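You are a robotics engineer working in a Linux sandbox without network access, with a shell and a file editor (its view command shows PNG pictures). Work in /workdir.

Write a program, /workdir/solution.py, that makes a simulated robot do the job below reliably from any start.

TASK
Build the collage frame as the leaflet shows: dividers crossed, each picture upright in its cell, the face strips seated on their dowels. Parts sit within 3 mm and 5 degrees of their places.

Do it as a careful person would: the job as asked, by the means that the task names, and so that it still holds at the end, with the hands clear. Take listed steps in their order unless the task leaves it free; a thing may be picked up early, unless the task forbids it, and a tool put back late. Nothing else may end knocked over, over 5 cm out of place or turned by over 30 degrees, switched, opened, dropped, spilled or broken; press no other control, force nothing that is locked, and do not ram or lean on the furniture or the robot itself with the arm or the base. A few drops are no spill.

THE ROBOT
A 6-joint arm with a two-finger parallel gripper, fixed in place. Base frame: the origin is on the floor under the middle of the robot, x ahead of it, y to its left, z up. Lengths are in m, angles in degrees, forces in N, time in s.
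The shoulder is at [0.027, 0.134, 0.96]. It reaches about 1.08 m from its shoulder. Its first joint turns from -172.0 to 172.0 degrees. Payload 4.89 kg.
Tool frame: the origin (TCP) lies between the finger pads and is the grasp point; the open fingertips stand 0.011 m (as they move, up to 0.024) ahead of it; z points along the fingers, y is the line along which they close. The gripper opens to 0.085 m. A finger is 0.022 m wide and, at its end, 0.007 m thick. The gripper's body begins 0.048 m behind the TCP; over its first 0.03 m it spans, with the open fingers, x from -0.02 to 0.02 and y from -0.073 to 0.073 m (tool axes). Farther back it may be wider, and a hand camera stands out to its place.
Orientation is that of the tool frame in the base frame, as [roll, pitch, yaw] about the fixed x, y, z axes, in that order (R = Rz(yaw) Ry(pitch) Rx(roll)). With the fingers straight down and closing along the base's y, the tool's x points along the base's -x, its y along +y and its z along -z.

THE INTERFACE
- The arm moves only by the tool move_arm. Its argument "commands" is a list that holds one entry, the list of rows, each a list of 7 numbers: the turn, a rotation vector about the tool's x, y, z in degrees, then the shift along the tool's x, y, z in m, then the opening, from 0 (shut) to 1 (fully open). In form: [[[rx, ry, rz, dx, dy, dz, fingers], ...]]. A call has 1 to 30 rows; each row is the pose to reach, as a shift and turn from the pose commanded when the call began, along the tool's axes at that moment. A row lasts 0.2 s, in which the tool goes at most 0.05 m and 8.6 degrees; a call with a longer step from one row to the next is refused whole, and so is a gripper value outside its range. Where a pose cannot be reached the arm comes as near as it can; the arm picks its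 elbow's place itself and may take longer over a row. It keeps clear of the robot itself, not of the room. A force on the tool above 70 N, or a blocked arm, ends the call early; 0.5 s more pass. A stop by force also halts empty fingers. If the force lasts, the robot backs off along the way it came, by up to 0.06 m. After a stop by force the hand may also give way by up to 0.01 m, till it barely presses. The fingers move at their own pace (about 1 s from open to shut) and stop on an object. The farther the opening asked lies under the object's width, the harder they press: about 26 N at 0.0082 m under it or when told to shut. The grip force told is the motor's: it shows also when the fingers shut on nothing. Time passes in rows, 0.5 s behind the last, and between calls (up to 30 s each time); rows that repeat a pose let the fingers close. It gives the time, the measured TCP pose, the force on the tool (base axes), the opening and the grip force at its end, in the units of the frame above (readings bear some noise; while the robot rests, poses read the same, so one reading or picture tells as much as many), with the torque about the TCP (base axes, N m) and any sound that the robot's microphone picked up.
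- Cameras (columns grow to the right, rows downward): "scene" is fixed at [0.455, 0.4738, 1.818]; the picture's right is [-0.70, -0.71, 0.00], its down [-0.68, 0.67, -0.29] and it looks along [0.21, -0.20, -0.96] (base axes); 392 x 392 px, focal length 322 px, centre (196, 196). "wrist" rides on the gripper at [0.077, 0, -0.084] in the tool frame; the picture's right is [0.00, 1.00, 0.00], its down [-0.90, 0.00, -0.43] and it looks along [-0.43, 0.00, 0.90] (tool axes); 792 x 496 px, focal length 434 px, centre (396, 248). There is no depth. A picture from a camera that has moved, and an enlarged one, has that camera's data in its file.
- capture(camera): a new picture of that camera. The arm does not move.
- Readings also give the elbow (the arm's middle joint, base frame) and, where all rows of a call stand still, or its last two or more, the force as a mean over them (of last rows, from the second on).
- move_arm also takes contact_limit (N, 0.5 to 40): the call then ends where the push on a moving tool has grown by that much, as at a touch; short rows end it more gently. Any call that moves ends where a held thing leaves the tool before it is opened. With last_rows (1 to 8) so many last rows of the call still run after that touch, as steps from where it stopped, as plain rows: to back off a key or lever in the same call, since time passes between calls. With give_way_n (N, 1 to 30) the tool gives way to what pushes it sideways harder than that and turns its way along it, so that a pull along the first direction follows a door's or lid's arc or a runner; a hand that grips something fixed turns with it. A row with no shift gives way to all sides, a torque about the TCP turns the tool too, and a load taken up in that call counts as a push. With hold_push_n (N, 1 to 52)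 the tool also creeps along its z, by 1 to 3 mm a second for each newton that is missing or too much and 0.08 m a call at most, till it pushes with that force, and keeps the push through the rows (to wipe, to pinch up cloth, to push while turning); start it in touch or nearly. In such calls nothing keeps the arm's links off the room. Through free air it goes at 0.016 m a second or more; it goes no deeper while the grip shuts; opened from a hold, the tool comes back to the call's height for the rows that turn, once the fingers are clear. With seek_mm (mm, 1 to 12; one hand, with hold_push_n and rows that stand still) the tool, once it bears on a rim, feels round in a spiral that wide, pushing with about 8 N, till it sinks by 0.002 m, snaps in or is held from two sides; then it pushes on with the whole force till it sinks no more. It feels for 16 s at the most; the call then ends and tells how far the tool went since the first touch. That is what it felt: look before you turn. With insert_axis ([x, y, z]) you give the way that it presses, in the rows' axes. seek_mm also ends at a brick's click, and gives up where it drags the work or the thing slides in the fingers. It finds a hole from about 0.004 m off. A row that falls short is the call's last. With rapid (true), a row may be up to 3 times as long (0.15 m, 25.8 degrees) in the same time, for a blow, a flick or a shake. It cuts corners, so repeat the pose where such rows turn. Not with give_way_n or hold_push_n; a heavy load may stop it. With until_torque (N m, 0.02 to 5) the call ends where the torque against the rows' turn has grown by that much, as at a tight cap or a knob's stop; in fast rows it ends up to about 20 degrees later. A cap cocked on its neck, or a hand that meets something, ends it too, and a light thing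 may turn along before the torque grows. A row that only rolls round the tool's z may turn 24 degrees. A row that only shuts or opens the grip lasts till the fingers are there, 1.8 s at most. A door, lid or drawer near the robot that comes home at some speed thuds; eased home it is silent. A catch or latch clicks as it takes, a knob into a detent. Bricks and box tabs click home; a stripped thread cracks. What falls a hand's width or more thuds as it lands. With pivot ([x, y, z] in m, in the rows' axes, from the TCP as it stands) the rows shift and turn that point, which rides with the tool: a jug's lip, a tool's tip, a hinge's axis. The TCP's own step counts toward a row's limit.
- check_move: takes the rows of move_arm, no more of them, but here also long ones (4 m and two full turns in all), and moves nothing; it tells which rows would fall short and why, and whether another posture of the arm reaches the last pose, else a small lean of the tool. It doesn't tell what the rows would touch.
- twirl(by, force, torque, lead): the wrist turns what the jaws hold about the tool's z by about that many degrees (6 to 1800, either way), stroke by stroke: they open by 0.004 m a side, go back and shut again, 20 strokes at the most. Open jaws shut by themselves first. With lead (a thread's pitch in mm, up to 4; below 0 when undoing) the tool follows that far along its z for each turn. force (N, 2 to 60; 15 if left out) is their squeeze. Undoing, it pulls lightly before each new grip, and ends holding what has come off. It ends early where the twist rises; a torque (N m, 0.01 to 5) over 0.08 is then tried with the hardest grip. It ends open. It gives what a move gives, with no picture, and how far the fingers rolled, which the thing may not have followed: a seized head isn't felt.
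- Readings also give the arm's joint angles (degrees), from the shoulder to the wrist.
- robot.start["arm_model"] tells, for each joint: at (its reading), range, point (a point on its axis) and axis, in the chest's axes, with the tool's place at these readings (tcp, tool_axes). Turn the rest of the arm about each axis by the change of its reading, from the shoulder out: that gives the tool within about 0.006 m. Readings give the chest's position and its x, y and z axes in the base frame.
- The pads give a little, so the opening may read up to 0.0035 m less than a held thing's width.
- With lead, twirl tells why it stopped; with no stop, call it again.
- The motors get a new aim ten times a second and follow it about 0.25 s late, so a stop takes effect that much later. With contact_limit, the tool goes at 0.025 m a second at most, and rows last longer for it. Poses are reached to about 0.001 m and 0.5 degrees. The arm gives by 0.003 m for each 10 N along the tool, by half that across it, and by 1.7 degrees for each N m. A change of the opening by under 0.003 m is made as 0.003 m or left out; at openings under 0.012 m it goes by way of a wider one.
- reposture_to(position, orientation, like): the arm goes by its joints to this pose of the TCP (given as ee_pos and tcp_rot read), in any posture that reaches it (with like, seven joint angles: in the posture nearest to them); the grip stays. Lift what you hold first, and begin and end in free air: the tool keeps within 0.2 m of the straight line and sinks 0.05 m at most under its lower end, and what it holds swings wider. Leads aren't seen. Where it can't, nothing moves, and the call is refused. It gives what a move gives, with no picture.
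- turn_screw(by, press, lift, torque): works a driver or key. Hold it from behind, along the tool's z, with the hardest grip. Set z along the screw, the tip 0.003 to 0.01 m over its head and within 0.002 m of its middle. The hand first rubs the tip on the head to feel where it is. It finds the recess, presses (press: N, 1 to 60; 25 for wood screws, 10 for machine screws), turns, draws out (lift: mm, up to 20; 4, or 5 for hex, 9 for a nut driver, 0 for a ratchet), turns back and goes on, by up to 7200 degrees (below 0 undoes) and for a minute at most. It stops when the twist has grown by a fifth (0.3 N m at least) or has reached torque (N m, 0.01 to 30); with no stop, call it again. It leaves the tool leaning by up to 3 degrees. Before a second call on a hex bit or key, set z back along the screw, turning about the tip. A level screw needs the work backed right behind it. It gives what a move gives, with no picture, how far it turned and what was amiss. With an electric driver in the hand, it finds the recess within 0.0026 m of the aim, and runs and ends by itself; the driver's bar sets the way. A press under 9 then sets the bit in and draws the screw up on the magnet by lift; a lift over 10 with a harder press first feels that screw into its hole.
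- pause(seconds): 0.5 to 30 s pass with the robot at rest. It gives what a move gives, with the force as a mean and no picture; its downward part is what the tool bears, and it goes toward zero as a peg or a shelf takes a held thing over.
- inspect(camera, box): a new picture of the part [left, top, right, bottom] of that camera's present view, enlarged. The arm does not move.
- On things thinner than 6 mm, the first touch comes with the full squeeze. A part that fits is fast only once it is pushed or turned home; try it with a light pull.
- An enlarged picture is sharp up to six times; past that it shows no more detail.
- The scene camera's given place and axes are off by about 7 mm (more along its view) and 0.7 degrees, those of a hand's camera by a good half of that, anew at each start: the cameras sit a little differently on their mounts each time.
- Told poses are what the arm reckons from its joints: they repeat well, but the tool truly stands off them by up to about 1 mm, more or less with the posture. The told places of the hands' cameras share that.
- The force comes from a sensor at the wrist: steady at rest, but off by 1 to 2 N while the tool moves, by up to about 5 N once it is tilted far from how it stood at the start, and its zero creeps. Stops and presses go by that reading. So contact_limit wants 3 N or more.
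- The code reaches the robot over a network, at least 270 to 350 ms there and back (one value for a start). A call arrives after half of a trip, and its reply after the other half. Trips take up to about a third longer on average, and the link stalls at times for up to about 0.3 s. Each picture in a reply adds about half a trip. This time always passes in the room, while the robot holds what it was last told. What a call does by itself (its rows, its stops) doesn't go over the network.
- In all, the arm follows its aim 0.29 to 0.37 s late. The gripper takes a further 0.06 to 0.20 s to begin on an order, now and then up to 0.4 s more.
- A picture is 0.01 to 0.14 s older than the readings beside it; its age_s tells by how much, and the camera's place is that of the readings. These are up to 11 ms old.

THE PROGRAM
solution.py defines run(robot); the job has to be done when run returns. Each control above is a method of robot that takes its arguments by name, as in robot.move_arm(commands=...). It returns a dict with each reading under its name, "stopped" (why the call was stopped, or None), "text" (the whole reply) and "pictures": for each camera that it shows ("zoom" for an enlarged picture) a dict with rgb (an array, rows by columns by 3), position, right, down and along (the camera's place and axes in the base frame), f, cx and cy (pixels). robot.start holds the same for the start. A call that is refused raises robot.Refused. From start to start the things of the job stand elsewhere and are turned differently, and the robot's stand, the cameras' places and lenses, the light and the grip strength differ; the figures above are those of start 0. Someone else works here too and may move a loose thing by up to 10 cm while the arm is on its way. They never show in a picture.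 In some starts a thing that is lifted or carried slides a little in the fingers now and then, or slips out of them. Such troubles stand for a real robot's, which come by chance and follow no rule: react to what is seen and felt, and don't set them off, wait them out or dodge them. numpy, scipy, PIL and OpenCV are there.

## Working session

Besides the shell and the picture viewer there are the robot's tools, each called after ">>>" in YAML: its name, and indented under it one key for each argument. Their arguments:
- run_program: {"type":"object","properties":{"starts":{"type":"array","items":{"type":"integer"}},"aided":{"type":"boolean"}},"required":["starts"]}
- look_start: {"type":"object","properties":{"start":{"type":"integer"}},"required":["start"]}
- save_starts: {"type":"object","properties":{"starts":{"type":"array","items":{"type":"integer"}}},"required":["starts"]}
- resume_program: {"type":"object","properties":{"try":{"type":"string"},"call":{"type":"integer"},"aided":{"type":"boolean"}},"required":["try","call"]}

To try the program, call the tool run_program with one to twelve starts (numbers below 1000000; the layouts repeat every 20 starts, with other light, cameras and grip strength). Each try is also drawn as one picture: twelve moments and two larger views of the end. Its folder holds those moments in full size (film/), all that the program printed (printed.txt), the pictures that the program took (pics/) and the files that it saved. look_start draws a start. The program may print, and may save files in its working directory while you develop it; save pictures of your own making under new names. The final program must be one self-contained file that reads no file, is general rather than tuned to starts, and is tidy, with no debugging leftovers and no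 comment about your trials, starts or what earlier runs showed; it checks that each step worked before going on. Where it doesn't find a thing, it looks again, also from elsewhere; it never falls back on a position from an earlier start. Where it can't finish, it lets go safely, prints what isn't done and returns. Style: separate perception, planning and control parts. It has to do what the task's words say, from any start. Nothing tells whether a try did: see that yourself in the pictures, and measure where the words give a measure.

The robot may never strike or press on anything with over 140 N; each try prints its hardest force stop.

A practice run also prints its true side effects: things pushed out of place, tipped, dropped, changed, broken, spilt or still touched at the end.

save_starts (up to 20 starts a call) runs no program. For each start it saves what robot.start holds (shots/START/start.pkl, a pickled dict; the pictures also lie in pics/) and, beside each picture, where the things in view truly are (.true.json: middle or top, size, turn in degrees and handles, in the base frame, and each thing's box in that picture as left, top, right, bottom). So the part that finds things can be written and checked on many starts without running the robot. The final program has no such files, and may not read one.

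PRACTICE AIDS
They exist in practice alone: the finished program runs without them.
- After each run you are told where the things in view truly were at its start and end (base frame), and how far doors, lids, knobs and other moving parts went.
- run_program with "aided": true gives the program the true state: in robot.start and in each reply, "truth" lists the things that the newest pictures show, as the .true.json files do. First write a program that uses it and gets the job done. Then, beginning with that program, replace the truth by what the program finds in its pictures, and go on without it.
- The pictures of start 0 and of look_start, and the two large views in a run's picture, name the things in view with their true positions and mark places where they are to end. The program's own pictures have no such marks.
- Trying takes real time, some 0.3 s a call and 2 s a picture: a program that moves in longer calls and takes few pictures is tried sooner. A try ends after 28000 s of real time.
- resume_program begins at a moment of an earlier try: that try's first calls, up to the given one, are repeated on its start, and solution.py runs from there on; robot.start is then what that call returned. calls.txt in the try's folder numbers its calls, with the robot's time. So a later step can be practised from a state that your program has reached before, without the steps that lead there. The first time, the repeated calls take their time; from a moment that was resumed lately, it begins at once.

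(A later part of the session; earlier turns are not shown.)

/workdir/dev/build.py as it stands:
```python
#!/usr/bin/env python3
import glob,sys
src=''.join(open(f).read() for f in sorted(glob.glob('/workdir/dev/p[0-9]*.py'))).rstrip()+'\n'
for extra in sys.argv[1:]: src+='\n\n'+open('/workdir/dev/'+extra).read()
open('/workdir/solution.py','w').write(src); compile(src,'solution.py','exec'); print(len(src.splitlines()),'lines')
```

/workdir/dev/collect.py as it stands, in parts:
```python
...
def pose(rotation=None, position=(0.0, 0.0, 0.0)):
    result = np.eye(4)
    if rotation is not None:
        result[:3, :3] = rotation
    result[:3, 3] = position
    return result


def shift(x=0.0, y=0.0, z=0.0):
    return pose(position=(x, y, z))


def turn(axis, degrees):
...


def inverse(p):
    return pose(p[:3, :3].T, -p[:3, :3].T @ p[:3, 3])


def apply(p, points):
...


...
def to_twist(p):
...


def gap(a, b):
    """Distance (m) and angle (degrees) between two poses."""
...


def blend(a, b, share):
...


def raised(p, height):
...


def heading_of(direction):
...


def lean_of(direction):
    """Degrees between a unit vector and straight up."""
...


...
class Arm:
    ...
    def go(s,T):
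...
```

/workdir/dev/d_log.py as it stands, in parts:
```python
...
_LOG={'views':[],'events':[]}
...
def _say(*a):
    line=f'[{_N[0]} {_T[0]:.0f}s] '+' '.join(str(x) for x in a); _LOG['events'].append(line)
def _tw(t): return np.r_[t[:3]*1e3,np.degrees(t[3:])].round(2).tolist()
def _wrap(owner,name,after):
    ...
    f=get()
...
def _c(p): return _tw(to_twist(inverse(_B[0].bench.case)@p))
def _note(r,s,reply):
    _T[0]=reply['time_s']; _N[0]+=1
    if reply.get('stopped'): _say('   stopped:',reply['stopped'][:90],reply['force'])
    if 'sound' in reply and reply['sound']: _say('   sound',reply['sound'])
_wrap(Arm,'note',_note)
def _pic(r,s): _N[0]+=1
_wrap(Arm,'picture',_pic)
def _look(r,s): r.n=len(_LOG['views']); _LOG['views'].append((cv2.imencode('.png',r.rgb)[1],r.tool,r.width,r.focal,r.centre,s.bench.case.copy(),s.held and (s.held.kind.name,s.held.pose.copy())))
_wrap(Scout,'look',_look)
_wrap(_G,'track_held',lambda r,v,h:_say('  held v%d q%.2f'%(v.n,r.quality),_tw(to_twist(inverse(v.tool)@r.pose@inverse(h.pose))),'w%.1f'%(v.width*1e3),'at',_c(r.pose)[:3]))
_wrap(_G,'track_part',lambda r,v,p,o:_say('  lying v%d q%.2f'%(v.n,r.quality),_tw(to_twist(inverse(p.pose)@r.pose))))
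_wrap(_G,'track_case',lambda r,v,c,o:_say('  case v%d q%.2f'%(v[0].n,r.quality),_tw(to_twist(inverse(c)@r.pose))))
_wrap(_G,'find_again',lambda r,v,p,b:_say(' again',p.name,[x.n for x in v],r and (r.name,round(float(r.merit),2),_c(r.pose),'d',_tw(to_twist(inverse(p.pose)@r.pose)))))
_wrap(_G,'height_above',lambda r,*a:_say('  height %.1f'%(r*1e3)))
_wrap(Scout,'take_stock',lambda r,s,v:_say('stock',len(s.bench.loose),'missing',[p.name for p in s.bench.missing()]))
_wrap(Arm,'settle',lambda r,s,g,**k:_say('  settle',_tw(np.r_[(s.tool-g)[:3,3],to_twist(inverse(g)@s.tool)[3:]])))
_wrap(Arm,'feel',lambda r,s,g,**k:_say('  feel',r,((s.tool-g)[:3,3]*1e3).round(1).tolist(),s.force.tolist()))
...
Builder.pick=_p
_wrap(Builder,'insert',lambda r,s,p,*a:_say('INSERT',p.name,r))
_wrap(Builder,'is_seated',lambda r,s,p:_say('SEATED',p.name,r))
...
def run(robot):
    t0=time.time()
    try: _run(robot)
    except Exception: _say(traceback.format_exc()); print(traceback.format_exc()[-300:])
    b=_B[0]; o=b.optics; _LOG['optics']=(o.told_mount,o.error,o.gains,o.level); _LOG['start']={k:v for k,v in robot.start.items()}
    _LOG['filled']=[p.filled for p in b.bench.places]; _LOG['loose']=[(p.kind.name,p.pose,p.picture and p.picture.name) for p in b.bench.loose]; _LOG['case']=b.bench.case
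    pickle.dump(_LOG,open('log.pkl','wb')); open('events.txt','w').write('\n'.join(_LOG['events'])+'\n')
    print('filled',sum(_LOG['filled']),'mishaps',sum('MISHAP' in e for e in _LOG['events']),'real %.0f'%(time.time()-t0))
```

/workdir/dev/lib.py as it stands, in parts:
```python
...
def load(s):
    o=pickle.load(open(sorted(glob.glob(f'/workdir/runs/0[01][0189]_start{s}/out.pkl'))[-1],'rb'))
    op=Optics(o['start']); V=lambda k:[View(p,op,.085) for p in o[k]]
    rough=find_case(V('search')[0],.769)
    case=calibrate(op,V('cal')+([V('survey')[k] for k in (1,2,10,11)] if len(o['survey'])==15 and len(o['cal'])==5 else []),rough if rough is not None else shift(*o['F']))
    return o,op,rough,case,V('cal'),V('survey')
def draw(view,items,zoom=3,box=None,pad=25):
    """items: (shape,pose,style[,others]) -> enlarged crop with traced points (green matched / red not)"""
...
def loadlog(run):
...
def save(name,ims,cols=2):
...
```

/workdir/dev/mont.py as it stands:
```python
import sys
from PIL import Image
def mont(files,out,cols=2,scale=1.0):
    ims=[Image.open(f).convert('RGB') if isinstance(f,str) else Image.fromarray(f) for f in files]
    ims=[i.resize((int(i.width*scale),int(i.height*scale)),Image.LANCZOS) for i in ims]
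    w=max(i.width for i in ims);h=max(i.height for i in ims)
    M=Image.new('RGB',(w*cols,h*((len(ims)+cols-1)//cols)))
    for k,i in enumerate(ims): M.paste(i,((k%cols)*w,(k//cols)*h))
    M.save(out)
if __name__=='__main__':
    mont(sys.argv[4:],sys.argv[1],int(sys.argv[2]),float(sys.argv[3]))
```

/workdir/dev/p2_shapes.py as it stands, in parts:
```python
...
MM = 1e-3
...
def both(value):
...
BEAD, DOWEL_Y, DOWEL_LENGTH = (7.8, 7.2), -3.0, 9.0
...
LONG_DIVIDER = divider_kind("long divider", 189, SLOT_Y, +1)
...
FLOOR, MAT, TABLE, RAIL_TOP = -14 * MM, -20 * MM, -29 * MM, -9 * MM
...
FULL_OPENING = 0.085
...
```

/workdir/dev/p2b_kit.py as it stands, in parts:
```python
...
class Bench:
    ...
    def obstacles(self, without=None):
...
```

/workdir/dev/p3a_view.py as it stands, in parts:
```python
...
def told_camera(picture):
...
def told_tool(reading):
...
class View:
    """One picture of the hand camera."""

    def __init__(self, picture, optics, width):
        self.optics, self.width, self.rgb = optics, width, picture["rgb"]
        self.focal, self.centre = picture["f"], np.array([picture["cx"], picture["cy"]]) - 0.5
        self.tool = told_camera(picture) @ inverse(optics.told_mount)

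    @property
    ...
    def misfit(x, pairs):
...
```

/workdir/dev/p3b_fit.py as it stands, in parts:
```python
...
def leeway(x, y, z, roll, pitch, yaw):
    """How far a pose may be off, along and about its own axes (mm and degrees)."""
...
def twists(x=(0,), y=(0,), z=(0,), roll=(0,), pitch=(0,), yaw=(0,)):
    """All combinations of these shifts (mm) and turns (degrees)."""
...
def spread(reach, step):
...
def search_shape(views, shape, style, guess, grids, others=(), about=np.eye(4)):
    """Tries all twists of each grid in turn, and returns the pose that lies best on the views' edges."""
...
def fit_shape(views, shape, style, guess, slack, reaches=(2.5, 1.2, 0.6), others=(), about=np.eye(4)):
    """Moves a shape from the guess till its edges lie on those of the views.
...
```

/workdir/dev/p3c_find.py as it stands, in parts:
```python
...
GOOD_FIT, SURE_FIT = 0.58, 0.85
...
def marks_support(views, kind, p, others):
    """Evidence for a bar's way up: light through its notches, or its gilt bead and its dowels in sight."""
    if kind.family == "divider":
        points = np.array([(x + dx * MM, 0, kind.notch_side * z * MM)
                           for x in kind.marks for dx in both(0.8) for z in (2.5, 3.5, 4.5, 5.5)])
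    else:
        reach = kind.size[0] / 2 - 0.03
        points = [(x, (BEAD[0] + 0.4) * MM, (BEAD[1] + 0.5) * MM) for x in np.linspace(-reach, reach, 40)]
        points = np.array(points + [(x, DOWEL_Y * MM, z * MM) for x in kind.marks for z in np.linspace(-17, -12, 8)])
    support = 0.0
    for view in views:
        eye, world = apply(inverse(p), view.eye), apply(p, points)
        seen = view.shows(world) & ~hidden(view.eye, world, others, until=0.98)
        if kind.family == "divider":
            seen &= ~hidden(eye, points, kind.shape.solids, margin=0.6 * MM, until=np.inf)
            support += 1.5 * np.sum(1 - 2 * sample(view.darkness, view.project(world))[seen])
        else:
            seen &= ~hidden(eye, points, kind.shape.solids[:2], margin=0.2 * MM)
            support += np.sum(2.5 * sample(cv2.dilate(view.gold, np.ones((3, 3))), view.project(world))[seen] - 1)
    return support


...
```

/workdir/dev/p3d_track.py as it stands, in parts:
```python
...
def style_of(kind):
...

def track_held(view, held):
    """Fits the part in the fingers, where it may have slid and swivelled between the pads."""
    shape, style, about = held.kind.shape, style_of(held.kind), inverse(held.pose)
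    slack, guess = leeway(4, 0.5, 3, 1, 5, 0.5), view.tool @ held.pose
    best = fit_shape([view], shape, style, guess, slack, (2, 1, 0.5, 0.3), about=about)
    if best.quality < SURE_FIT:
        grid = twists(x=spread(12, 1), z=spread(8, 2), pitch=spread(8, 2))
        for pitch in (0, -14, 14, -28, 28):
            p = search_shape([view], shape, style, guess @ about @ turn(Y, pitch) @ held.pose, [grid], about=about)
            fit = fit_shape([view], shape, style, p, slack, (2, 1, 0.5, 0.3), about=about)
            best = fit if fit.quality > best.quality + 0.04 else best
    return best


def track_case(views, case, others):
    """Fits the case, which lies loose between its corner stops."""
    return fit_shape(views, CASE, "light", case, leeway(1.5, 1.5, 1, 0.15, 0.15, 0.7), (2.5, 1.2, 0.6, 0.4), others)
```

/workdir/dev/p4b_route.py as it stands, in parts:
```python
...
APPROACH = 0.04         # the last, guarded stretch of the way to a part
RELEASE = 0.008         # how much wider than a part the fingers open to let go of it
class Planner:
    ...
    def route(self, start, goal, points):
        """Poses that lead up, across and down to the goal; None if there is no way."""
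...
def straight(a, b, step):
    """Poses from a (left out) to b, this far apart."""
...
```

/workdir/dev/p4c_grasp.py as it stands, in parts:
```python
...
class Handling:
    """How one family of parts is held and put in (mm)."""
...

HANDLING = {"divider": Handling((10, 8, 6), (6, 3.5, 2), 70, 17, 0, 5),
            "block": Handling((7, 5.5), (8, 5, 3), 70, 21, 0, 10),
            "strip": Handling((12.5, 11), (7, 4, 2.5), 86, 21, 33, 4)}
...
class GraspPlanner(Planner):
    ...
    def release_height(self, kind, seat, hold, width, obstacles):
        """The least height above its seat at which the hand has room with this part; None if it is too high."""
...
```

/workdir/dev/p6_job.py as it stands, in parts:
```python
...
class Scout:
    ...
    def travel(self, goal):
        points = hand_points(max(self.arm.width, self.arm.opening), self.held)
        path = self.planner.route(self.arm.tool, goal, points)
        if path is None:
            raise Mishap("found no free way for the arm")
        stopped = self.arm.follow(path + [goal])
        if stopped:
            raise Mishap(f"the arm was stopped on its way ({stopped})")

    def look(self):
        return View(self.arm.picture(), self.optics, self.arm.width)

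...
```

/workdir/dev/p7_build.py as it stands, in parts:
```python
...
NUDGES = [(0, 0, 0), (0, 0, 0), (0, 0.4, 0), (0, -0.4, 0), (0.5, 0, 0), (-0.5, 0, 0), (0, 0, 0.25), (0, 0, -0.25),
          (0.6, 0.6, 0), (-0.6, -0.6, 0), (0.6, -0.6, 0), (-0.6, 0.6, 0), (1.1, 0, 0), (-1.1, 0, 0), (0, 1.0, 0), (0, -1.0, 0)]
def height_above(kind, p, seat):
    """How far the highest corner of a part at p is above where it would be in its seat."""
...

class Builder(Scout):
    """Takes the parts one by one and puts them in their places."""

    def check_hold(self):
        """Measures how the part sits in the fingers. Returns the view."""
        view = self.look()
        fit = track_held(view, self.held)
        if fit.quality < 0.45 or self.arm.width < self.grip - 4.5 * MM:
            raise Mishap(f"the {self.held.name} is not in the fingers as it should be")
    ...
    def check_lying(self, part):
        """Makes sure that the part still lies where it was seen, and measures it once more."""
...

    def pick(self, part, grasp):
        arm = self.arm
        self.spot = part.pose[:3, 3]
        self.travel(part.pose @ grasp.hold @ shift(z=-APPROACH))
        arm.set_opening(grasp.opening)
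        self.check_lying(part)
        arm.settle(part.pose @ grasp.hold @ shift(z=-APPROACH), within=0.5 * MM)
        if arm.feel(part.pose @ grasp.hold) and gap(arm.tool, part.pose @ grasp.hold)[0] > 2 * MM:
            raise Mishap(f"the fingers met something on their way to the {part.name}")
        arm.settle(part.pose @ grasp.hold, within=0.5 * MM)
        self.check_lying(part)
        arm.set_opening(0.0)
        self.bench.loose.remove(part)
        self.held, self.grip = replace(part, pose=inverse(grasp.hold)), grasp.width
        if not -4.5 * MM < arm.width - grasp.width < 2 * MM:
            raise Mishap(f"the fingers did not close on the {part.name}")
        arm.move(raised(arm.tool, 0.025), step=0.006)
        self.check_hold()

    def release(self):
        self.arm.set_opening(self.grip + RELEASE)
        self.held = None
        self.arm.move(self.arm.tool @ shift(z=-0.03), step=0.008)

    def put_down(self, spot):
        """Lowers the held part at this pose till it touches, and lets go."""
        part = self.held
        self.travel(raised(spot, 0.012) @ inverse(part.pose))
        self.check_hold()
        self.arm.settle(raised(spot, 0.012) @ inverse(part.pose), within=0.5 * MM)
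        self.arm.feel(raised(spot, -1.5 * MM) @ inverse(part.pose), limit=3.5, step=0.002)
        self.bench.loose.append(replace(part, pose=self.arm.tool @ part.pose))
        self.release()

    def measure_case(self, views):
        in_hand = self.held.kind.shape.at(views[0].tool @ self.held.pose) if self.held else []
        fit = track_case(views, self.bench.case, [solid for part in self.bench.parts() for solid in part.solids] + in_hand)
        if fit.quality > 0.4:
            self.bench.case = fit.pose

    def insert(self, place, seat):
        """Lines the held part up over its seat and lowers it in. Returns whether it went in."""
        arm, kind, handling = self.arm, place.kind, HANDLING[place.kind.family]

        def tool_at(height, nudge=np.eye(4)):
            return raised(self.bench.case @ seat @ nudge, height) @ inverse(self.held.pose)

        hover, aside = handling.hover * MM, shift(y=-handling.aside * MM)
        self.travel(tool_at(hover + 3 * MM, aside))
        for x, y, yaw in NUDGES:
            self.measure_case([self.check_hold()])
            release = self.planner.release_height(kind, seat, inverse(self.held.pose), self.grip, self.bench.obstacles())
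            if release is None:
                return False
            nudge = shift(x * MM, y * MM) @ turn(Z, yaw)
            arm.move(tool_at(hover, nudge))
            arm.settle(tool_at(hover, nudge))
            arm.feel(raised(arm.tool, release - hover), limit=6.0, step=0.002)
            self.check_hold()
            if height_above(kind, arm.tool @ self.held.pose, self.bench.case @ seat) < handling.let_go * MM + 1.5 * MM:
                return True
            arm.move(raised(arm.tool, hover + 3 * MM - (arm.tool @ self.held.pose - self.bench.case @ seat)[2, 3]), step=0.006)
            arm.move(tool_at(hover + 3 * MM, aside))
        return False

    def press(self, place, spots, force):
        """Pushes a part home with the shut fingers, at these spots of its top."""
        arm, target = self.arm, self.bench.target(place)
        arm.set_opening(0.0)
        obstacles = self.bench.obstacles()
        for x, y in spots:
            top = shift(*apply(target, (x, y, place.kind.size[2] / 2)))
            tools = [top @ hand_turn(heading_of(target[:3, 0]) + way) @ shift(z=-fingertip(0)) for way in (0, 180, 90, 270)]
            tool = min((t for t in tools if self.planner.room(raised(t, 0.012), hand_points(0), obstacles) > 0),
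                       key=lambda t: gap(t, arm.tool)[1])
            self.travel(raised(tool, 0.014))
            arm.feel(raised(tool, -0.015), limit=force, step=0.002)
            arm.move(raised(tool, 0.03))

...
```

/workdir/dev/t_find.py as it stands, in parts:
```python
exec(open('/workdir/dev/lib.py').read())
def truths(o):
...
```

```bash
cd /workdir && cat runs/017*/printed.txt
```

```text
time_s: 5.5
ee_pos: [0.761, 0.1294, 0.8522]
tcp_rot: [179.5, -0.5, -90.4]
force: [-0.2, -0.4, 0.0]
torque: [0.04, 0.0, -0.02]
gripper_width: 0.0853
finger_force: 0.1
joint angles: [-0.2, 38.5, 0.0, 81.9, 119.8, 90.5, -89.8]
elbow: [0.3242, 0.006, 1.293]
chest position: [-0.0, -0.0, 0.9601]
chest axes: [[1.0, 0.0, 0.0], [0.0, 1.0, 0.0], [0.0, 0.0, 1.0]]
reposture
   x   0.1  -0.3   0.0   0.1   0.0   0.1   0.4  -0.3  -0.1   0.2
   y  -0.1  -0.5  -0.6   0.5  -0.0   0.3  -0.1   0.5   0.0  -0.5
   z   0.4   0.2   0.1   0.2  -0.0  -0.4   0.1  -0.0  -0.5   0.3
   r  -0.1  -0.0   0.0  -0.2  -0.2   0.0   0.1  -0.0   0.1   0.1
   p  -0.1   0.0  -0.1  -0.2   0.1   0.2  -0.3  -0.0  -0.0  -0.1
   w   0.1  -0.1   0.0   0.2   0.2  -0.2  -0.2   0.1   0.1  -0.0
then down
   x  -0.3   0.5   0.3  -0.0   0.1
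   y   0.3   0.4   0.4  -0.1  -0.6
   z  -0.1   0.2  -0.1  -0.1   0.0
   r  -0.0  -0.2   0.0  -0.0   0.1
   p   0.1  -0.2   0.2  -0.0  -0.1
   w  -0.1   0.2  -0.2   0.1   0.1
loops
   x   0.0   0.0   0.4  -0.3   0.2   0.2   0.1   0.3   0.2  -0.3  -0.2
   y   0.5   0.4   0.4   0.5   0.0   0.3   0.5   0.3   0.5   0.7   0.3
   z   0.1   0.5   0.5   0.1   0.3   0.3   0.1   0.1   0.0   0.0  -0.1
   r  -0.1  -0.1  -0.1   0.0  -0.3   0.0  -0.1   0.1   0.0  -0.2  -0.1
   p   0.2   0.2   0.2   0.2   0.3   0.2   0.2   0.1   0.2   0.2   0.4
   w   0.1   0.1  -0.3  -0.2  -0.1  -0.2  -0.3   0.1  -0.2  -0.0  -0.2
```

```bash
cd /workdir
python3 - <<'E'
import re
p='/workdir/dev/p3a_view.py'; s=open(p).read()
s=s.replace('''    def __init__(self, picture, optics, width):
        self.optics, self.width, self.rgb = optics, width, picture["rgb"]
        self.focal, self.centre = picture["f"], np.array([picture["cx"], picture["cy"]]) - 0.5
        self.tool = told_camera(picture) @ inverse(optics.told_mount)
''','''    def __init__(self, picture, optics, tool, width):
        self.optics, self.tool, self.width, self.rgb = optics, tool, width, picture["rgb"]
        self.focal, self.centre = picture["f"], np.array([picture["cx"], picture["cy"]]) - 0.5
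''')
open(p,'w').write(s)
p='/workdir/dev/p6_job.py'; s=open(p).read()
s=s.replace("View(self.arm.picture(), self.optics, self.arm.width)","View(self.arm.picture(), self.optics, self.arm.tool, self.arm.width)")
s=s.replace("self.planner.route(self.arm.tool,","self.planner.route(self.arm.aim,")
open(p,'w').write(s)
p='/workdir/dev/lib.py'; s=open(p).read()
s=s.replace("View(p,op,.085)","View(p,op,told_camera(p)@inverse(op.told_mount),.085)")
open(p,'w').write(s)
p='/workdir/dev/p3d_track.py'; s=open(p).read()
a=s.index('def track_held'); b=s.index('def track_case')
s=s[:a]+'''def track_held(view, held):
    """Fits the part in the fingers, where it may have slid and swivelled between the pads."""
    shape, style, about = held.kind.shape, style_of(held.kind), inverse(held.pose)
    guess, reaches = view.tool @ held.pose, (2, 1, 0.5, 0.3)
    if held.kind.family == "divider":   # seen edge-on, it shows neither its depth nor its swivel
        p = search_shape([view], shape, style, guess, [twists(x=spread(14, 0.5), y=spread(1, 0.5))], about=about)
        return fit_shape([view], shape, style, p, leeway(3, 0.5, 0.02, 0.1, 0.02, 0.5), reaches[1:], about=about)
    slack = leeway(3, 0.5, 1.5, 0.5, 2, 0.5)
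    best = fit_shape([view], shape, style, guess, slack, reaches, about=about)
    if best.quality < SURE_FIT:
        grid = twists(x=spread(12, 1), z=spread(8, 2), pitch=spread(8, 2))
        for pitch in (0, -14, 14, -28, 28):
            p = search_shape([view], shape, style, guess @ about @ turn(Y, pitch) @ held.pose, [grid], about=about)
            fit = fit_shape([view], shape, style, p, slack, reaches, about=about)
            best = fit if fit.quality > best.quality + 0.06 else best
    return best


'''+s[b:]
open(p,'w').write(s)
E
cat > dev/p5_arm.py <<'E'
# ======================================================================================
# Control: the arm
# ======================================================================================

class Mishap(Exception):
    """A step did not go as planned; it is worth looking again and trying anew."""


class Arm:
    """Moves the tool to poses in the base frame."""

    def __init__(self, robot):
        self.robot, self.opening = robot, FULL_OPENING
        self.note(robot.start)
        self.aim = self.tool    # the commanded pose, from which the rows count

    def note(self, reply):
        self.tool, self.width, self.force = told_tool(reply), reply["gripper_width"], np.array(reply["force"])

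    def follow(self, path, **options):
        """Runs through the poses. Returns why it was stopped, or None."""
        for first in range(0, len(path), 30):
            stretch = path[first:first + 30]
            steps = [to_twist(inverse(self.aim) @ tool) for tool in stretch]
            rows = [np.r_[np.degrees(t[3:]), t[:3], self.opening / FULL_OPENING].tolist() for t in steps]
            reply = self.robot.move_arm(commands=[rows], **options)
            self.note(reply)
            distance, angle = gap(stretch[-1], self.tool)
            astray = reply["stopped"] or distance > 1.5 * MM or angle > 0.8
            self.aim = blend(stretch[-1], self.tool, 1.0 if astray else 0.25)
            if reply["stopped"]:
                return reply["stopped"]
        return None

    def move(self, goal, step=0.015):
        return self.follow(straight(self.aim, goal, step) + [goal])

    def feel(self, goal, limit=5.0, step=0.004):
        """Goes straight to the goal unless it touches something. Returns whether it was stopped."""
        return self.follow(straight(self.aim, goal, step) + [goal], contact_limit=limit) is not None

    def settle(self, goal):
        for _ in range(3):
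            distance, angle = gap(self.tool, goal)
            if distance > 0.8 * MM or angle > 0.5:
                self.move(goal)

    def line_up(self, goal, misfit):
        """Comes down to the goal till misfit(tool) is about 1 or less. Returns whether it touched something.

        The arm moves in whole millimetres and half degrees. A small wobble on the way changes what is left over."""
        above = raised(goal, 0.009)
        for attempt in range(20):
            roll, pitch = turn(X, (-2.5, 2.5)[attempt % 2]), turn(Y, (1.7, -1.7)[attempt % 2])
            wobble = [above, above @ roll, above @ roll @ pitch, above @ pitch] if attempt else []
            if self.follow(straight(self.aim, above, 0.005) + wobble + [above] + straight(above, goal, 0.003) + [goal], contact_limit=5.0):
                return True
            if misfit(self.tool) < 1 + attempt / 15:
                break
        return False

    def set_opening(self, width):
        self.opening = float(np.clip(width, 0.0, FULL_OPENING))
        self.follow([self.aim] * (3 + int(abs(self.width - self.opening) / 0.015)))

    def picture(self):
        return self.robot.capture(camera="wrist")["pictures"]["wrist"]


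E
python3 - <<'E'
p='/workdir/dev/p7_build.py'; s=open(p).read()
a=s.index('    def pick('); b=s.index('    def measure_case')
s=s[:a]+'''    def pick(self, part, grasp):
        arm = self.arm
        self.spot = part.pose[:3, 3]
        self.travel(part.pose @ grasp.hold @ shift(z=-APPROACH))
        arm.set_opening(grasp.opening)
        self.check_lying(part)
        tool = part.pose @ grasp.hold
        arm.settle(tool @ shift(z=-APPROACH))
        if arm.feel(tool) and gap(arm.tool, tool)[0] > 2 * MM:
            raise Mishap(f"the fingers met something on their way to the {part.name}")
        arm.settle(tool)
        arm.set_opening(0.0)
        self.bench.loose.remove(part)
        self.held, self.grip = replace(part, pose=inverse(grasp.hold)), grasp.width
        if not -4.5 * MM < arm.width - grasp.width < 2 * MM:
            raise Mishap(f"the fingers did not close on the {part.name}")
        arm.move(raised(arm.aim, 0.025), step=0.006)
        self.check_hold()

    def release(self):
        self.arm.set_opening(self.grip + RELEASE)
        self.held = None
        self.arm.move(self.arm.aim @ shift(z=-0.03), step=0.008)

    def put_down(self, spot):
        """Lowers the held part at this pose till it touches, and lets go."""
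        part = self.held
        self.travel(raised(spot, 0.012) @ inverse(part.pose))
        self.check_hold()
        self.arm.settle(raised(spot, 0.012) @ inverse(part.pose))
        self.arm.feel(raised(spot, -1.5 * MM) @ inverse(part.pose), limit=3.5, step=0.002)
        self.bench.loose.append(replace(part, pose=self.arm.tool @ part.pose))
        self.release()

'''+s[b:]
a=s.index('    def insert('); b=s.index('    def press')
s=s[:a]+'''    def insert(self, place, seat):
        """Lines the held part up over its seat and lowers it in. Returns whether it went in."""
        arm, kind, handling = self.arm, place.kind, HANDLING[place.kind.family]
        hover, aside = handling.hover * MM, shift(y=-handling.aside * MM)
        for x, y, yaw in NUDGES:
            self.travel(raised(self.bench.case @ seat @ aside, hover + 0.009) @ inverse(self.held.pose))
            self.measure_case([self.check_hold()])
            hold, target = inverse(self.held.pose), self.bench.case @ seat @ shift(x * MM, y * MM) @ turn(Z, yaw)
            release = self.planner.release_height(kind, seat, hold, self.grip, self.bench.obstacles())
            if release is None:
                return False
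            if not arm.line_up(raised(target, hover) @ hold, lambda tool: misfit(kind, tool @ self.held.pose, target)):
                arm.feel(raised(arm.aim, release - hover), limit=6.0, step=0.002)
            self.check_hold()
            if height_above(kind, arm.tool @ self.held.pose, target) < handling.let_go * MM + 1.5 * MM:
                return True
            arm.move(raised(arm.aim, hover + 0.009 - (arm.tool @ self.held.pose - target)[2, 3]), step=0.006)
        return False

'''+s[b:]
s=s.replace('''class Builder(Scout):''','''def misfit(kind, p, seat):
    """How far the underside of a part at p lies beside its seat, in units of what is good enough."""
    ends = np.array([(x, 0, -1) for x in both(1)]) * kind.size / 2
    if kind.family == "strip":
        ends = np.array([(x, DOWEL_Y * MM, -(9 + DOWEL_LENGTH) * MM) for x in kind.marks])
    return np.max(np.abs(apply(inverse(seat) @ p, ends) - ends)[:, :2] / (0.3 * MM, 0.24 * MM))


class Builder(Scout):''')
open(p,'w').write(s)
p='/workdir/dev/d_log.py'; s=open(p).read()
s=s.replace('''def _pic(r,s): _N[0]+=1
_wrap(Arm,'picture',_pic)''','''_TR=[[]]
def _pic(s):
    r=s.robot.capture(camera='wrist'); _N[0]+=1; _TR[0]=r.get('truth',[]); return r['pictures']['wrist']
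Arm.picture=_pic
def _true(p):
    if not _TR[0]: return ''
    t=min(_TR[0],key=lambda t:np.linalg.norm(p[:3,3]-t['centre'])); e=(t['centre']-p[:3,3])*1e3
    return 'TRUE d%s dyaw %.1f tilt %s/%.1f'%(e.round(1).tolist(),(t['yaw']-heading_of(p[:3,0])+90)%180-90,t['tilt'],lean_of(p[:3,2])) if np.linalg.norm(e)<40 else 'TRUE none'
_lu=Arm.line_up
def _l(s,goal,m):
    M=[]; r=_lu(s,goal,lambda t:(M.append(round(float(m(t)),1)),m(t))[1]); _say('  line_up',r,M); return r
Arm.line_up=_l''')
s=s.replace("'at',_c(r.pose)[:3]))","'at',_c(r.pose)[:3],_true(r.pose)))")
s=s.replace("'d',_tw(to_twist(inverse(p.pose)@r.pose)))))","_true(r.pose))))")
s=s.replace("reply['stopped'][:90]","reply['stopped'][:50]")
s=s.replace("_LOG['events'].append(line)","_LOG['events'].append(line); open('events.txt','a').write(line+'\\n')")
s=s.replace("; open('events.txt','w').write('\\n'.join(_LOG['events'])+'\\n')","")
open(p,'w').write(s)
E
python3 dev/build.py d_log.py
```

```text
1754 lines
```

>>> run_program:
  starts: [7]
  aided: true

```text
start 7: the program ran to its end; ended at 267 s after 115 calls; force stops 0; side effects: none; picture: runs/018_start7/film.png
truly, at the start (base frame, m): long divider middle [0.625, 0.118, 0.756], turned -90.0 degrees; long divider middle [0.585, 0.118, 0.756], turned -90.0 degrees; short divider middle [0.615, 0.398, 0.756], turned -90.0 degrees; short divider middle [0.58, 0.398, 0.756], turned -90.0 degrees; picture block middle [0.711, -0.163, 0.758], turned 6.0 degrees; picture block middle [0.89, -0.21, 0.758], turned 139.0 degrees; picture block middle [0.809, -0.058, 0.758], turned -127.0 degrees; picture block middle [0.56, -0.255, 0.757], turned 139.0 degrees; picture block middle [0.688, -0.267, 0.758], turned -84.0 degrees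; picture block middle [0.801, -0.16, 0.758], turned -138.0 degrees; picture block middle [0.576, -0.11, 0.758], turned -74.0 degrees; picture block middle [0.888, -0.066, 0.758], turned -92.0 degrees; picture block middle [0.834, -0.309, 0.758], turned 154.0 degrees; long face strip middle [0.765, 0.306, 0.764], turned 0.0 degrees; short face strip middle [0.765, 0.374, 0.764], turned 0.0 degrees; long face strip middle [0.771, 0.54, 0.764], turned 11.0 degrees
truly, at the end (base frame, m): long divider middle [0.74, 0.117, 0.769], turned -90.0 degrees; long divider middle [0.789, 0.118, 0.762], turned -90.0 degrees; short divider middle [0.615, 0.398, 0.756], turned -90.0 degrees; short divider middle [0.58, 0.398, 0.756], turned -90.0 degrees; picture block middle [0.711, -0.163, 0.758], turned 6.0 degrees; picture block middle [0.89, -0.21, 0.758], turned 139.0 degrees; picture block middle [0.809, -0.058, 0.758], turned -127.0 degrees; picture block middle [0.688, -0.267, 0.758], turned -84.0 degrees; picture block middle [0.801, -0.16, 0.758], turned -138.0 degrees; picture block middle [0.888, -0.066, 0.758], turned -92.0 degrees; picture block middle [0.834, -0.309, 0.758], turned 154.0 degrees; long face strip middle [0.765, 0.306, 0.764], turned 0.0 degrees; short face strip middle [0.765, 0.374, 0.764], turned 0.0 degrees; long face strip middle [0.771, 0.54, 0.764], turned 11.0 degrees; short face strip middle [0.765, 0.442, 0.764], turned 0.0 degrees; collage case middle [0.775, 0.118, 0.759], turned -90.0 degrees
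, line 1688, in run
    Builder(robot).build()
    ~~~~~~~~~~~~~~~~~~~~^^
  File "solution.py", line 1684, in build
    self.fill(place)
    ~~~~~~~~~^^^^^^^
  File "solution.py", line 1676, in fill
    raise Mishap(f"the {part.name} is not seated")
<run_path>.Mishap: the long divider is not seated

filled 1 mishaps 1 real 235
```

```bash
cd /workdir; cut -c1-190 runs/018*/events.txt | head -150
```

```text
[45 80s] stock 17 missing []
[50 119s]  again long divider [22, 23] ('long divider', 0.98, [-179.8, -0.26, -12.37, -0.16, -0.1, 89.98], 'TRUE d[-0.2, 0.2, -0.0] dyaw -0.1 tilt 0/0.2')
[50 119s] PICK long divider cost 0.0 open 16 [24.5, 0.0, 21.48, 0.0, 0.0, 180.0]
[53 127s]   lying v24 q0.80 [0.13, 0.35, 0.01, 0.03, -0.02, 0.01]
[55 130s]   settle [0.36, -0.41, 0.46, -0.04, 0.16, 0.19]
[56 134s]   feel False [-0.1, -0.0, 0.1] [-0.1, 0.4, -0.2]
[56 134s]   settle [-0.06, -0.04, 0.06, -0.04, 0.16, -0.31]
[59 138s]   held v25 q0.83 [0.3, -0.11, 0.0, 0.0, 0.0, -0.08] w4.1 at [-179.92, 0.02, 12.93] TRUE d[-0.1, -0.1, -0.3] dyaw -0.5 tilt 0/0.3
[61 142s]   held v26 q0.87 [0.62, 0.05, -0.0, -0.0, -0.0, -0.07] w4.1 at [24.82, 0.57, 18.83] TRUE d[0.2, -0.0, -0.3] dyaw -0.1 tilt 1/0.3
[61 142s]   case v26 q0.98 [-0.09, -0.33, 0.02, -0.0, 0.01, -0.01]
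[63 148s]   line_up False [1.2, 0.8]
[64 151s]    stopped: stopped in row 9: the force on the tool changed by [-0.2, 0.5, 2.2]
[64 151s]   feel True [0.1, 0.2, 6.2] [-0.2, 0.5, 2.2]
[65 151s]   held v27 q0.70 [0.49, 0.05, -0.0, -0.0, -0.0, -0.02] w4.1 at [24.78, 0.29, -0.38] TRUE d[-0.7, -1.4, 0.9] dyaw -0.1 tilt 4/0.8
[65 151s]   height 8.0
[68 155s]   held v28 q0.89 [-1.02, -0.05, 0.0, 0.0, -0.0, 0.07] w4.1 at [24.54, -1.31, 18.06] TRUE d[-0.4, 0.2, 1.4] dyaw -0.0 tilt 2/0.8
[68 155s]   case v28 q0.99 [0.04, 0.1, 0.03, 0.02, -0.01, -0.02]
[76 181s]   line_up False [1.5, 1.2, 4.2, 1.5, 2.4, 1.7, 1.5, 1.4]
[77 184s]   feel False [-0.1, -0.1, 0.9] [-0.7, -0.7, 3.4]
[78 184s]   held v29 q0.62 [0.36, 0.03, -0.0, 0.0, 0.0, -0.06] w4.1 at [24.66, 0.34, -6.36] TRUE d[-0.6, -0.6, -0.2] dyaw -0.3 tilt 0/0.3
[78 184s]   height 1.0
[78 184s] INSERT long divider True
[85 198s]   case v30 q0.97 [0.3, 0.09, 0.14, -0.03, 0.03, 0.09]
[85 198s]   height -0.2
[85 198s] SEATED long divider True
[90 205s]  again long divider [32, 33] ('long divider', 0.97, [-140.03, 0.14, -12.49, -0.34, -0.05, 89.9], 'TRUE d[-0.2, -0.0, -0.2] dyaw -0.1 tilt 0/0.3')
[90 205s] PICK long divider cost 0.0 open 16 [24.5, 0.0, 21.48, 0.0, 0.0, 180.0]
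[93 213s]   lying v34 q0.76 [0.12, 0.34, 0.02, 0.06, -0.03, -0.0]
[93 213s]   settle [-0.25, 0.26, -0.35, -0.02, -0.1, 0.17]
[94 217s]   feel False [-0.1, 0.1, 0.1] [0.0, -0.1, 0.3]
[94 217s]   settle [-0.08, 0.13, 0.05, -0.02, -0.1, 0.17]
[97 221s]   held v35 q0.81 [-0.15, -0.1, -0.0, 0.0, 0.0, -0.08] w4.1 at [-140.98, 0.23, 12.42] TRUE d[-0.3, -0.1, -0.1] dyaw 0.0 tilt 0/0.3
[99 224s]   held v36 q0.87 [1.03, 0.02, -0.0, -0.0, -0.0, -0.03] w4.1 at [-24.72, 1.03, 19.09] TRUE d[-0.5, -1.2, -0.8] dyaw -0.0 tilt 0/0.1
[99 224s]   case v36 q0.99 [-0.23, 0.05, -0.04, -0.02, -0.06, -0.08]
[107 250s]   line_up False [3.4, 2.3, 2.3, 3.1, 1.6, 2.8, 1.6, 0.8]
[108 252s]    stopped: stopped in row 9: the force on the tool changed by [-0.4, -0.1, 1.0]
[108 252s]   feel True [0.2, 0.1, 5.0] [-0.4, -0.1, 1.0]
[109 252s]   held v37 q0.76 [0.28, 0.06, -0.0, -0.0, 0.0, 0.05] w4.1 at [-24.44, 0.29, -1.72] TRUE d[-0.6, -1.6, 2.1] dyaw -0.2 tilt 4/0.3
[109 252s]   height 5.7
[109 252s] INSERT long divider True
[116 267s]   case v38 q0.98 [0.01, 0.13, -0.02, -0.01, 0.01, 0.04]
[116 267s] SEATED long divider False
[116 267s] MISHAP the long divider is not seated
[116 267s] Traceback (most recent call last):
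  File "solution.py", line 1749, in run
    try: _run(robot)
         ~~~~^^^^^^^
  File "solution.py", line 1688, in run
    Builder(robot).build()
    ~~~~~~~~~~~~~~~~~~~~^^
  File "solution.py", line 1684, in build
    self.fill(place)
    ~~~~~~~~~^^^^^^^
  File "solution.py", line 1676, in fill
    raise Mishap(f"the {part.name} is not seated")
<run_path>.Mishap: the long divider is not seated
```

```bash
cd /workdir && cat > /tmp/a.py <<'E'
exec(open('/workdir/dev/lib.py').read())
L,op,vs=loadlog('018')
ims=[]
for k in (25,26,27,28,29,35,36,37):
    v=vs[k]; h=vs[k+1].held if vs[k+1].held else v.held
    ims.append(draw(v,[(LONG_DIVIDER.shape,v.tool@h.pose,'dark')],zoom=6,box=(365,45,430,125)))
save('a',ims,4)
E
python3 /tmp/a.py
```

```text
(no output)
```

View /workdir/tmp/a.png

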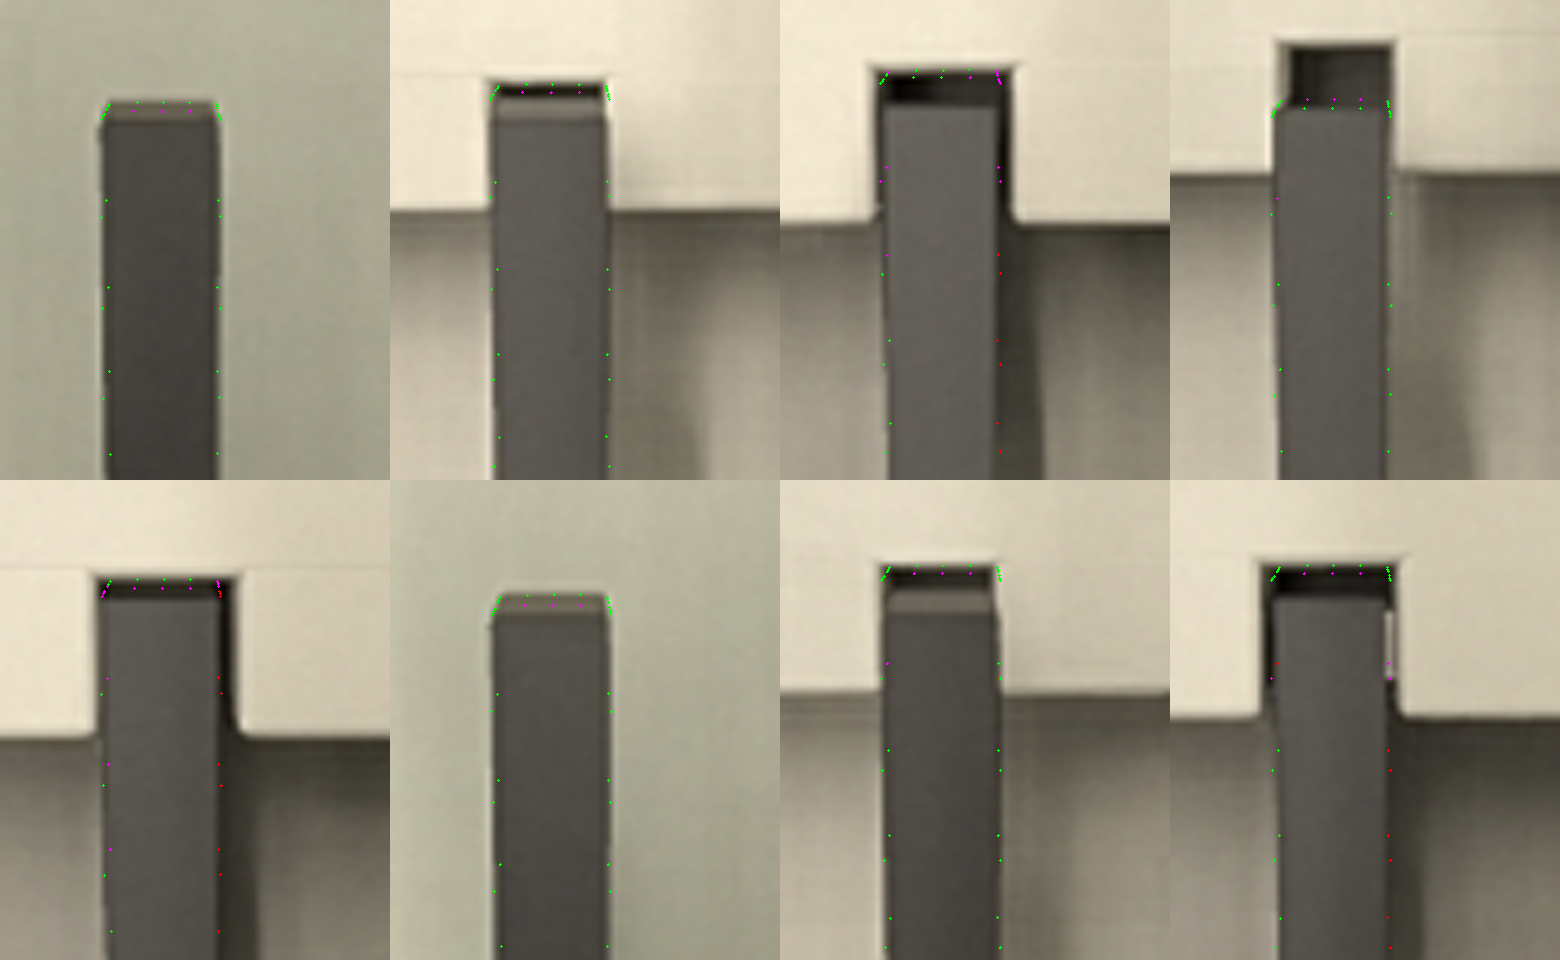

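```bash
cd /workdir && python3 - <<'E'
p='/workdir/dev/p4c_grasp.py'; s=open(p).read()
s=s.replace('Handling((10, 8, 6), (6, 3.5, 2), 70, 17, 0, 5)','Handling((10, 8, 6), (6, 3.5, 2), 70, 17, 12, 2)')
open(p,'w').write(s)
p='/workdir/dev/p7_build.py'; s=open(p).read()
s=s.replace('''            self.measure_case([self.check_hold()])
            hold, target''','''            if kind.family == "divider":
                self.level_on_rim(self.bench.case @ seat @ aside)
            self.measure_case([self.check_hold()])
            hold, target''')
s=s.replace('''            self.check_hold()
            if height_above(kind, arm.tool @ self.held.pose, target)''','''            if height_above(kind, arm.tool @ self.held.pose, target)''')
s=s.replace('''    def insert(''','''    def level_on_rim(self, beside):
        """Presses the held divider on the rim beside its slots, which levels it and tells how deep it is held."""
        arm, on_rim = self.arm, raised(beside, -FLOOR)
        if not arm.feel(raised(on_rim, -0.005) @ inverse(self.held.pose), limit=7.0, step=0.0025):
            raise Mishap(f"the {self.held.name} is not in the fingers")
        self.held.pose = inverse(arm.tool) @ raised(arm.tool @ self.held.pose, (on_rim - arm.tool @ self.held.pose)[2, 3])
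        arm.move(raised(arm.aim, 0.01), step=0.005)

    def insert(''')
open(p,'w').write(s)
p='/workdir/dev/d_log.py'; s=open(p).read()
s=s.replace("_wrap(Builder,'insert'","_wrap(Builder,'level_on_rim',lambda r,s,b:_say('  levelled',_tw(to_twist(s.held.pose))[:3]))\n_wrap(Builder,'insert'")
s=s.replace("""_wrap(Arm,'settle'""","""#_wrap(Arm,'settle'""")
s=s.replace("""    if reply.get('stopped'): _say""","""    if reply.get('stopped') and 'as much as was asked' not in reply['stopped']: _say""")
s=s.replace("print(traceback.format_exc()[-300:])","print(traceback.format_exc()[-100:])")
open(p,'w').write(s)
E
python3 dev/build.py d_log.py
```

```text
1764 lines
```

>>> run_program:
  starts: [7]
  aided: true

```text
start 7: the program ran to its end; ended at 143 s after 58 calls; force stops 0; side effects: none; picture: runs/019_start7/film.png
truly, at the start (base frame, m): long divider middle [0.625, 0.118, 0.756], turned -90.0 degrees; long divider middle [0.585, 0.118, 0.756], turned -90.0 degrees; short divider middle [0.615, 0.398, 0.756], turned -90.0 degrees; short divider middle [0.58, 0.398, 0.756], turned -90.0 degrees; picture block middle [0.711, -0.163, 0.758], turned 6.0 degrees; picture block middle [0.89, -0.21, 0.758], turned 139.0 degrees; picture block middle [0.809, -0.058, 0.758], turned -127.0 degrees; picture block middle [0.56, -0.255, 0.757], turned 139.0 degrees; picture block middle [0.688, -0.267, 0.758], turned -84.0 degrees; picture block middle [0.801, -0.16, 0.758], turned -138.0 degrees; picture block middle [0.576, -0.11, 0.758], turned -74.0 degrees; picture block middle [0.888, -0.066, 0.758], turned -92.0 degrees; picture block middle [0.834, -0.309, 0.758], turned 154.0 degrees; long face strip middle [0.765, 0.306,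 0.764], turned 0.0 degrees; short face strip middle [0.765, 0.374, 0.764], turned 0.0 degrees; long face strip middle [0.771, 0.54, 0.764], turned 11.0 degrees
truly, at the end (base frame, m): long divider middle [0.625, 0.118, 0.756], turned -90.0 degrees; long divider middle [0.59, 0.119, 0.756], turned -90.0 degrees; short divider middle [0.615, 0.398, 0.756], turned -90.0 degrees; short divider middle [0.58, 0.398, 0.756], turned -90.0 degrees; picture block middle [0.89, -0.21, 0.758], turned 139.0 degrees; picture block middle [0.688, -0.267, 0.758], turned -84.0 degrees; picture block middle [0.576, -0.11, 0.758], turned -74.0 degrees; picture block middle [0.888, -0.066, 0.758], turned -92.0 degrees; picture block middle [0.834, -0.309, 0.758], turned 154.0 degrees; long face strip middle [0.765, 0.306, 0.764], turned 0.0 degrees; short face strip middle [0.765, 0.374, 0.764], turned 0.0 degrees; long face strip middle [0.771, 0.54, 0.764], turned 11.0 degrees; short face strip middle [0.765, 0.442, 0.764], turned 0.0 degrees; collage case middle [0.775, 0.118, 0.759], turned -90.0 degrees; collage job board middle [0.73, 0.118, 0.75], turned -90.0 degrees; leaflet middle [1.062, 0.057, 0.873], turned -86.0 degrees
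 {self.held.name} is not in the fingers")
<run_path>.Mishap: the long divider is not in the fingers

filled 0 mishaps 1 real 135
```

```bash
cd /workdir; cut -c1-170 runs/019*/events.txt | grep -v "lying\|case v" | head -120
```

```text
[45 81s] stock 17 missing []
[50 120s]  again long divider [22, 23] ('long divider', 0.98, [-179.75, -0.15, -12.45, -0.08, 0.15, 89.97], 'TRUE d[-0.3, -0.1, -0.2] dyaw -0.0 tilt 0/0.1')
[50 120s] PICK long divider cost 0.0 open 16 [24.5, 0.0, 21.48, 0.0, 0.0, 180.0]
[54 132s]   feel False [0.6, 0.0, -0.1] [0.4, -0.1, 0.0]
[56 136s]    stopped: stopped in row 6: the held thing left the tool; th [-0.3, -0.2, -0.6]
[57 136s]   held v25 q0.59 [1.28, 0.43, -0.0, 0.0, -0.0, -0.05] w0.0 at [-179.28, 1.13, 12.82] TRUE d[4.3, -0.3, -25.5] dyaw -0.0 tilt 90/0.1
[59 143s]   feel False [-0.2, -0.1, -0.1] [-0.1, -0.2, 0.0]
[59 143s] MISHAP the long divider is not in the fingers
[59 143s] Traceback (most recent call last):
  File "solution.py", line 1759, in run
    try: _run(robot)
         ~~~~^^^^^^^
  File "solution.py", line 1697, in run
    Builder(robot).build()
    ~~~~~~~~~~~~~~~~~~~~^^
  File "solution.py", line 1693, in build
    self.fill(place)
    ~~~~~~~~~^^^^^^^
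  File "solution.py", line 1677, in fill
    if not self.insert(place, direct[1]):
           ~~~~~~~~~~~^^^^^^^^^^^^^^^^^^
  File "solution.py", line 1711, in g
    r=f(*a,**k); after(r,*a,**k); return r
  File "solution.py", line 1630, in insert
    self.level_on_rim(self.bench.case @ seat @ aside)
    ~~~~~~~~~~~~~~~~~^^^^^^^^^^^^^^^^^^^^^^^^^^^^^^^^
  File "solution.py", line 1711, in g
    r=f(*a,**k); after(r,*a,**k); return r
  File "solution.py", line 1619, in level_on_rim
    raise Mishap(f"the {self.held.name} is not in the fingers")
<run_path>.Mishap: the long divider is not in the fingers
```

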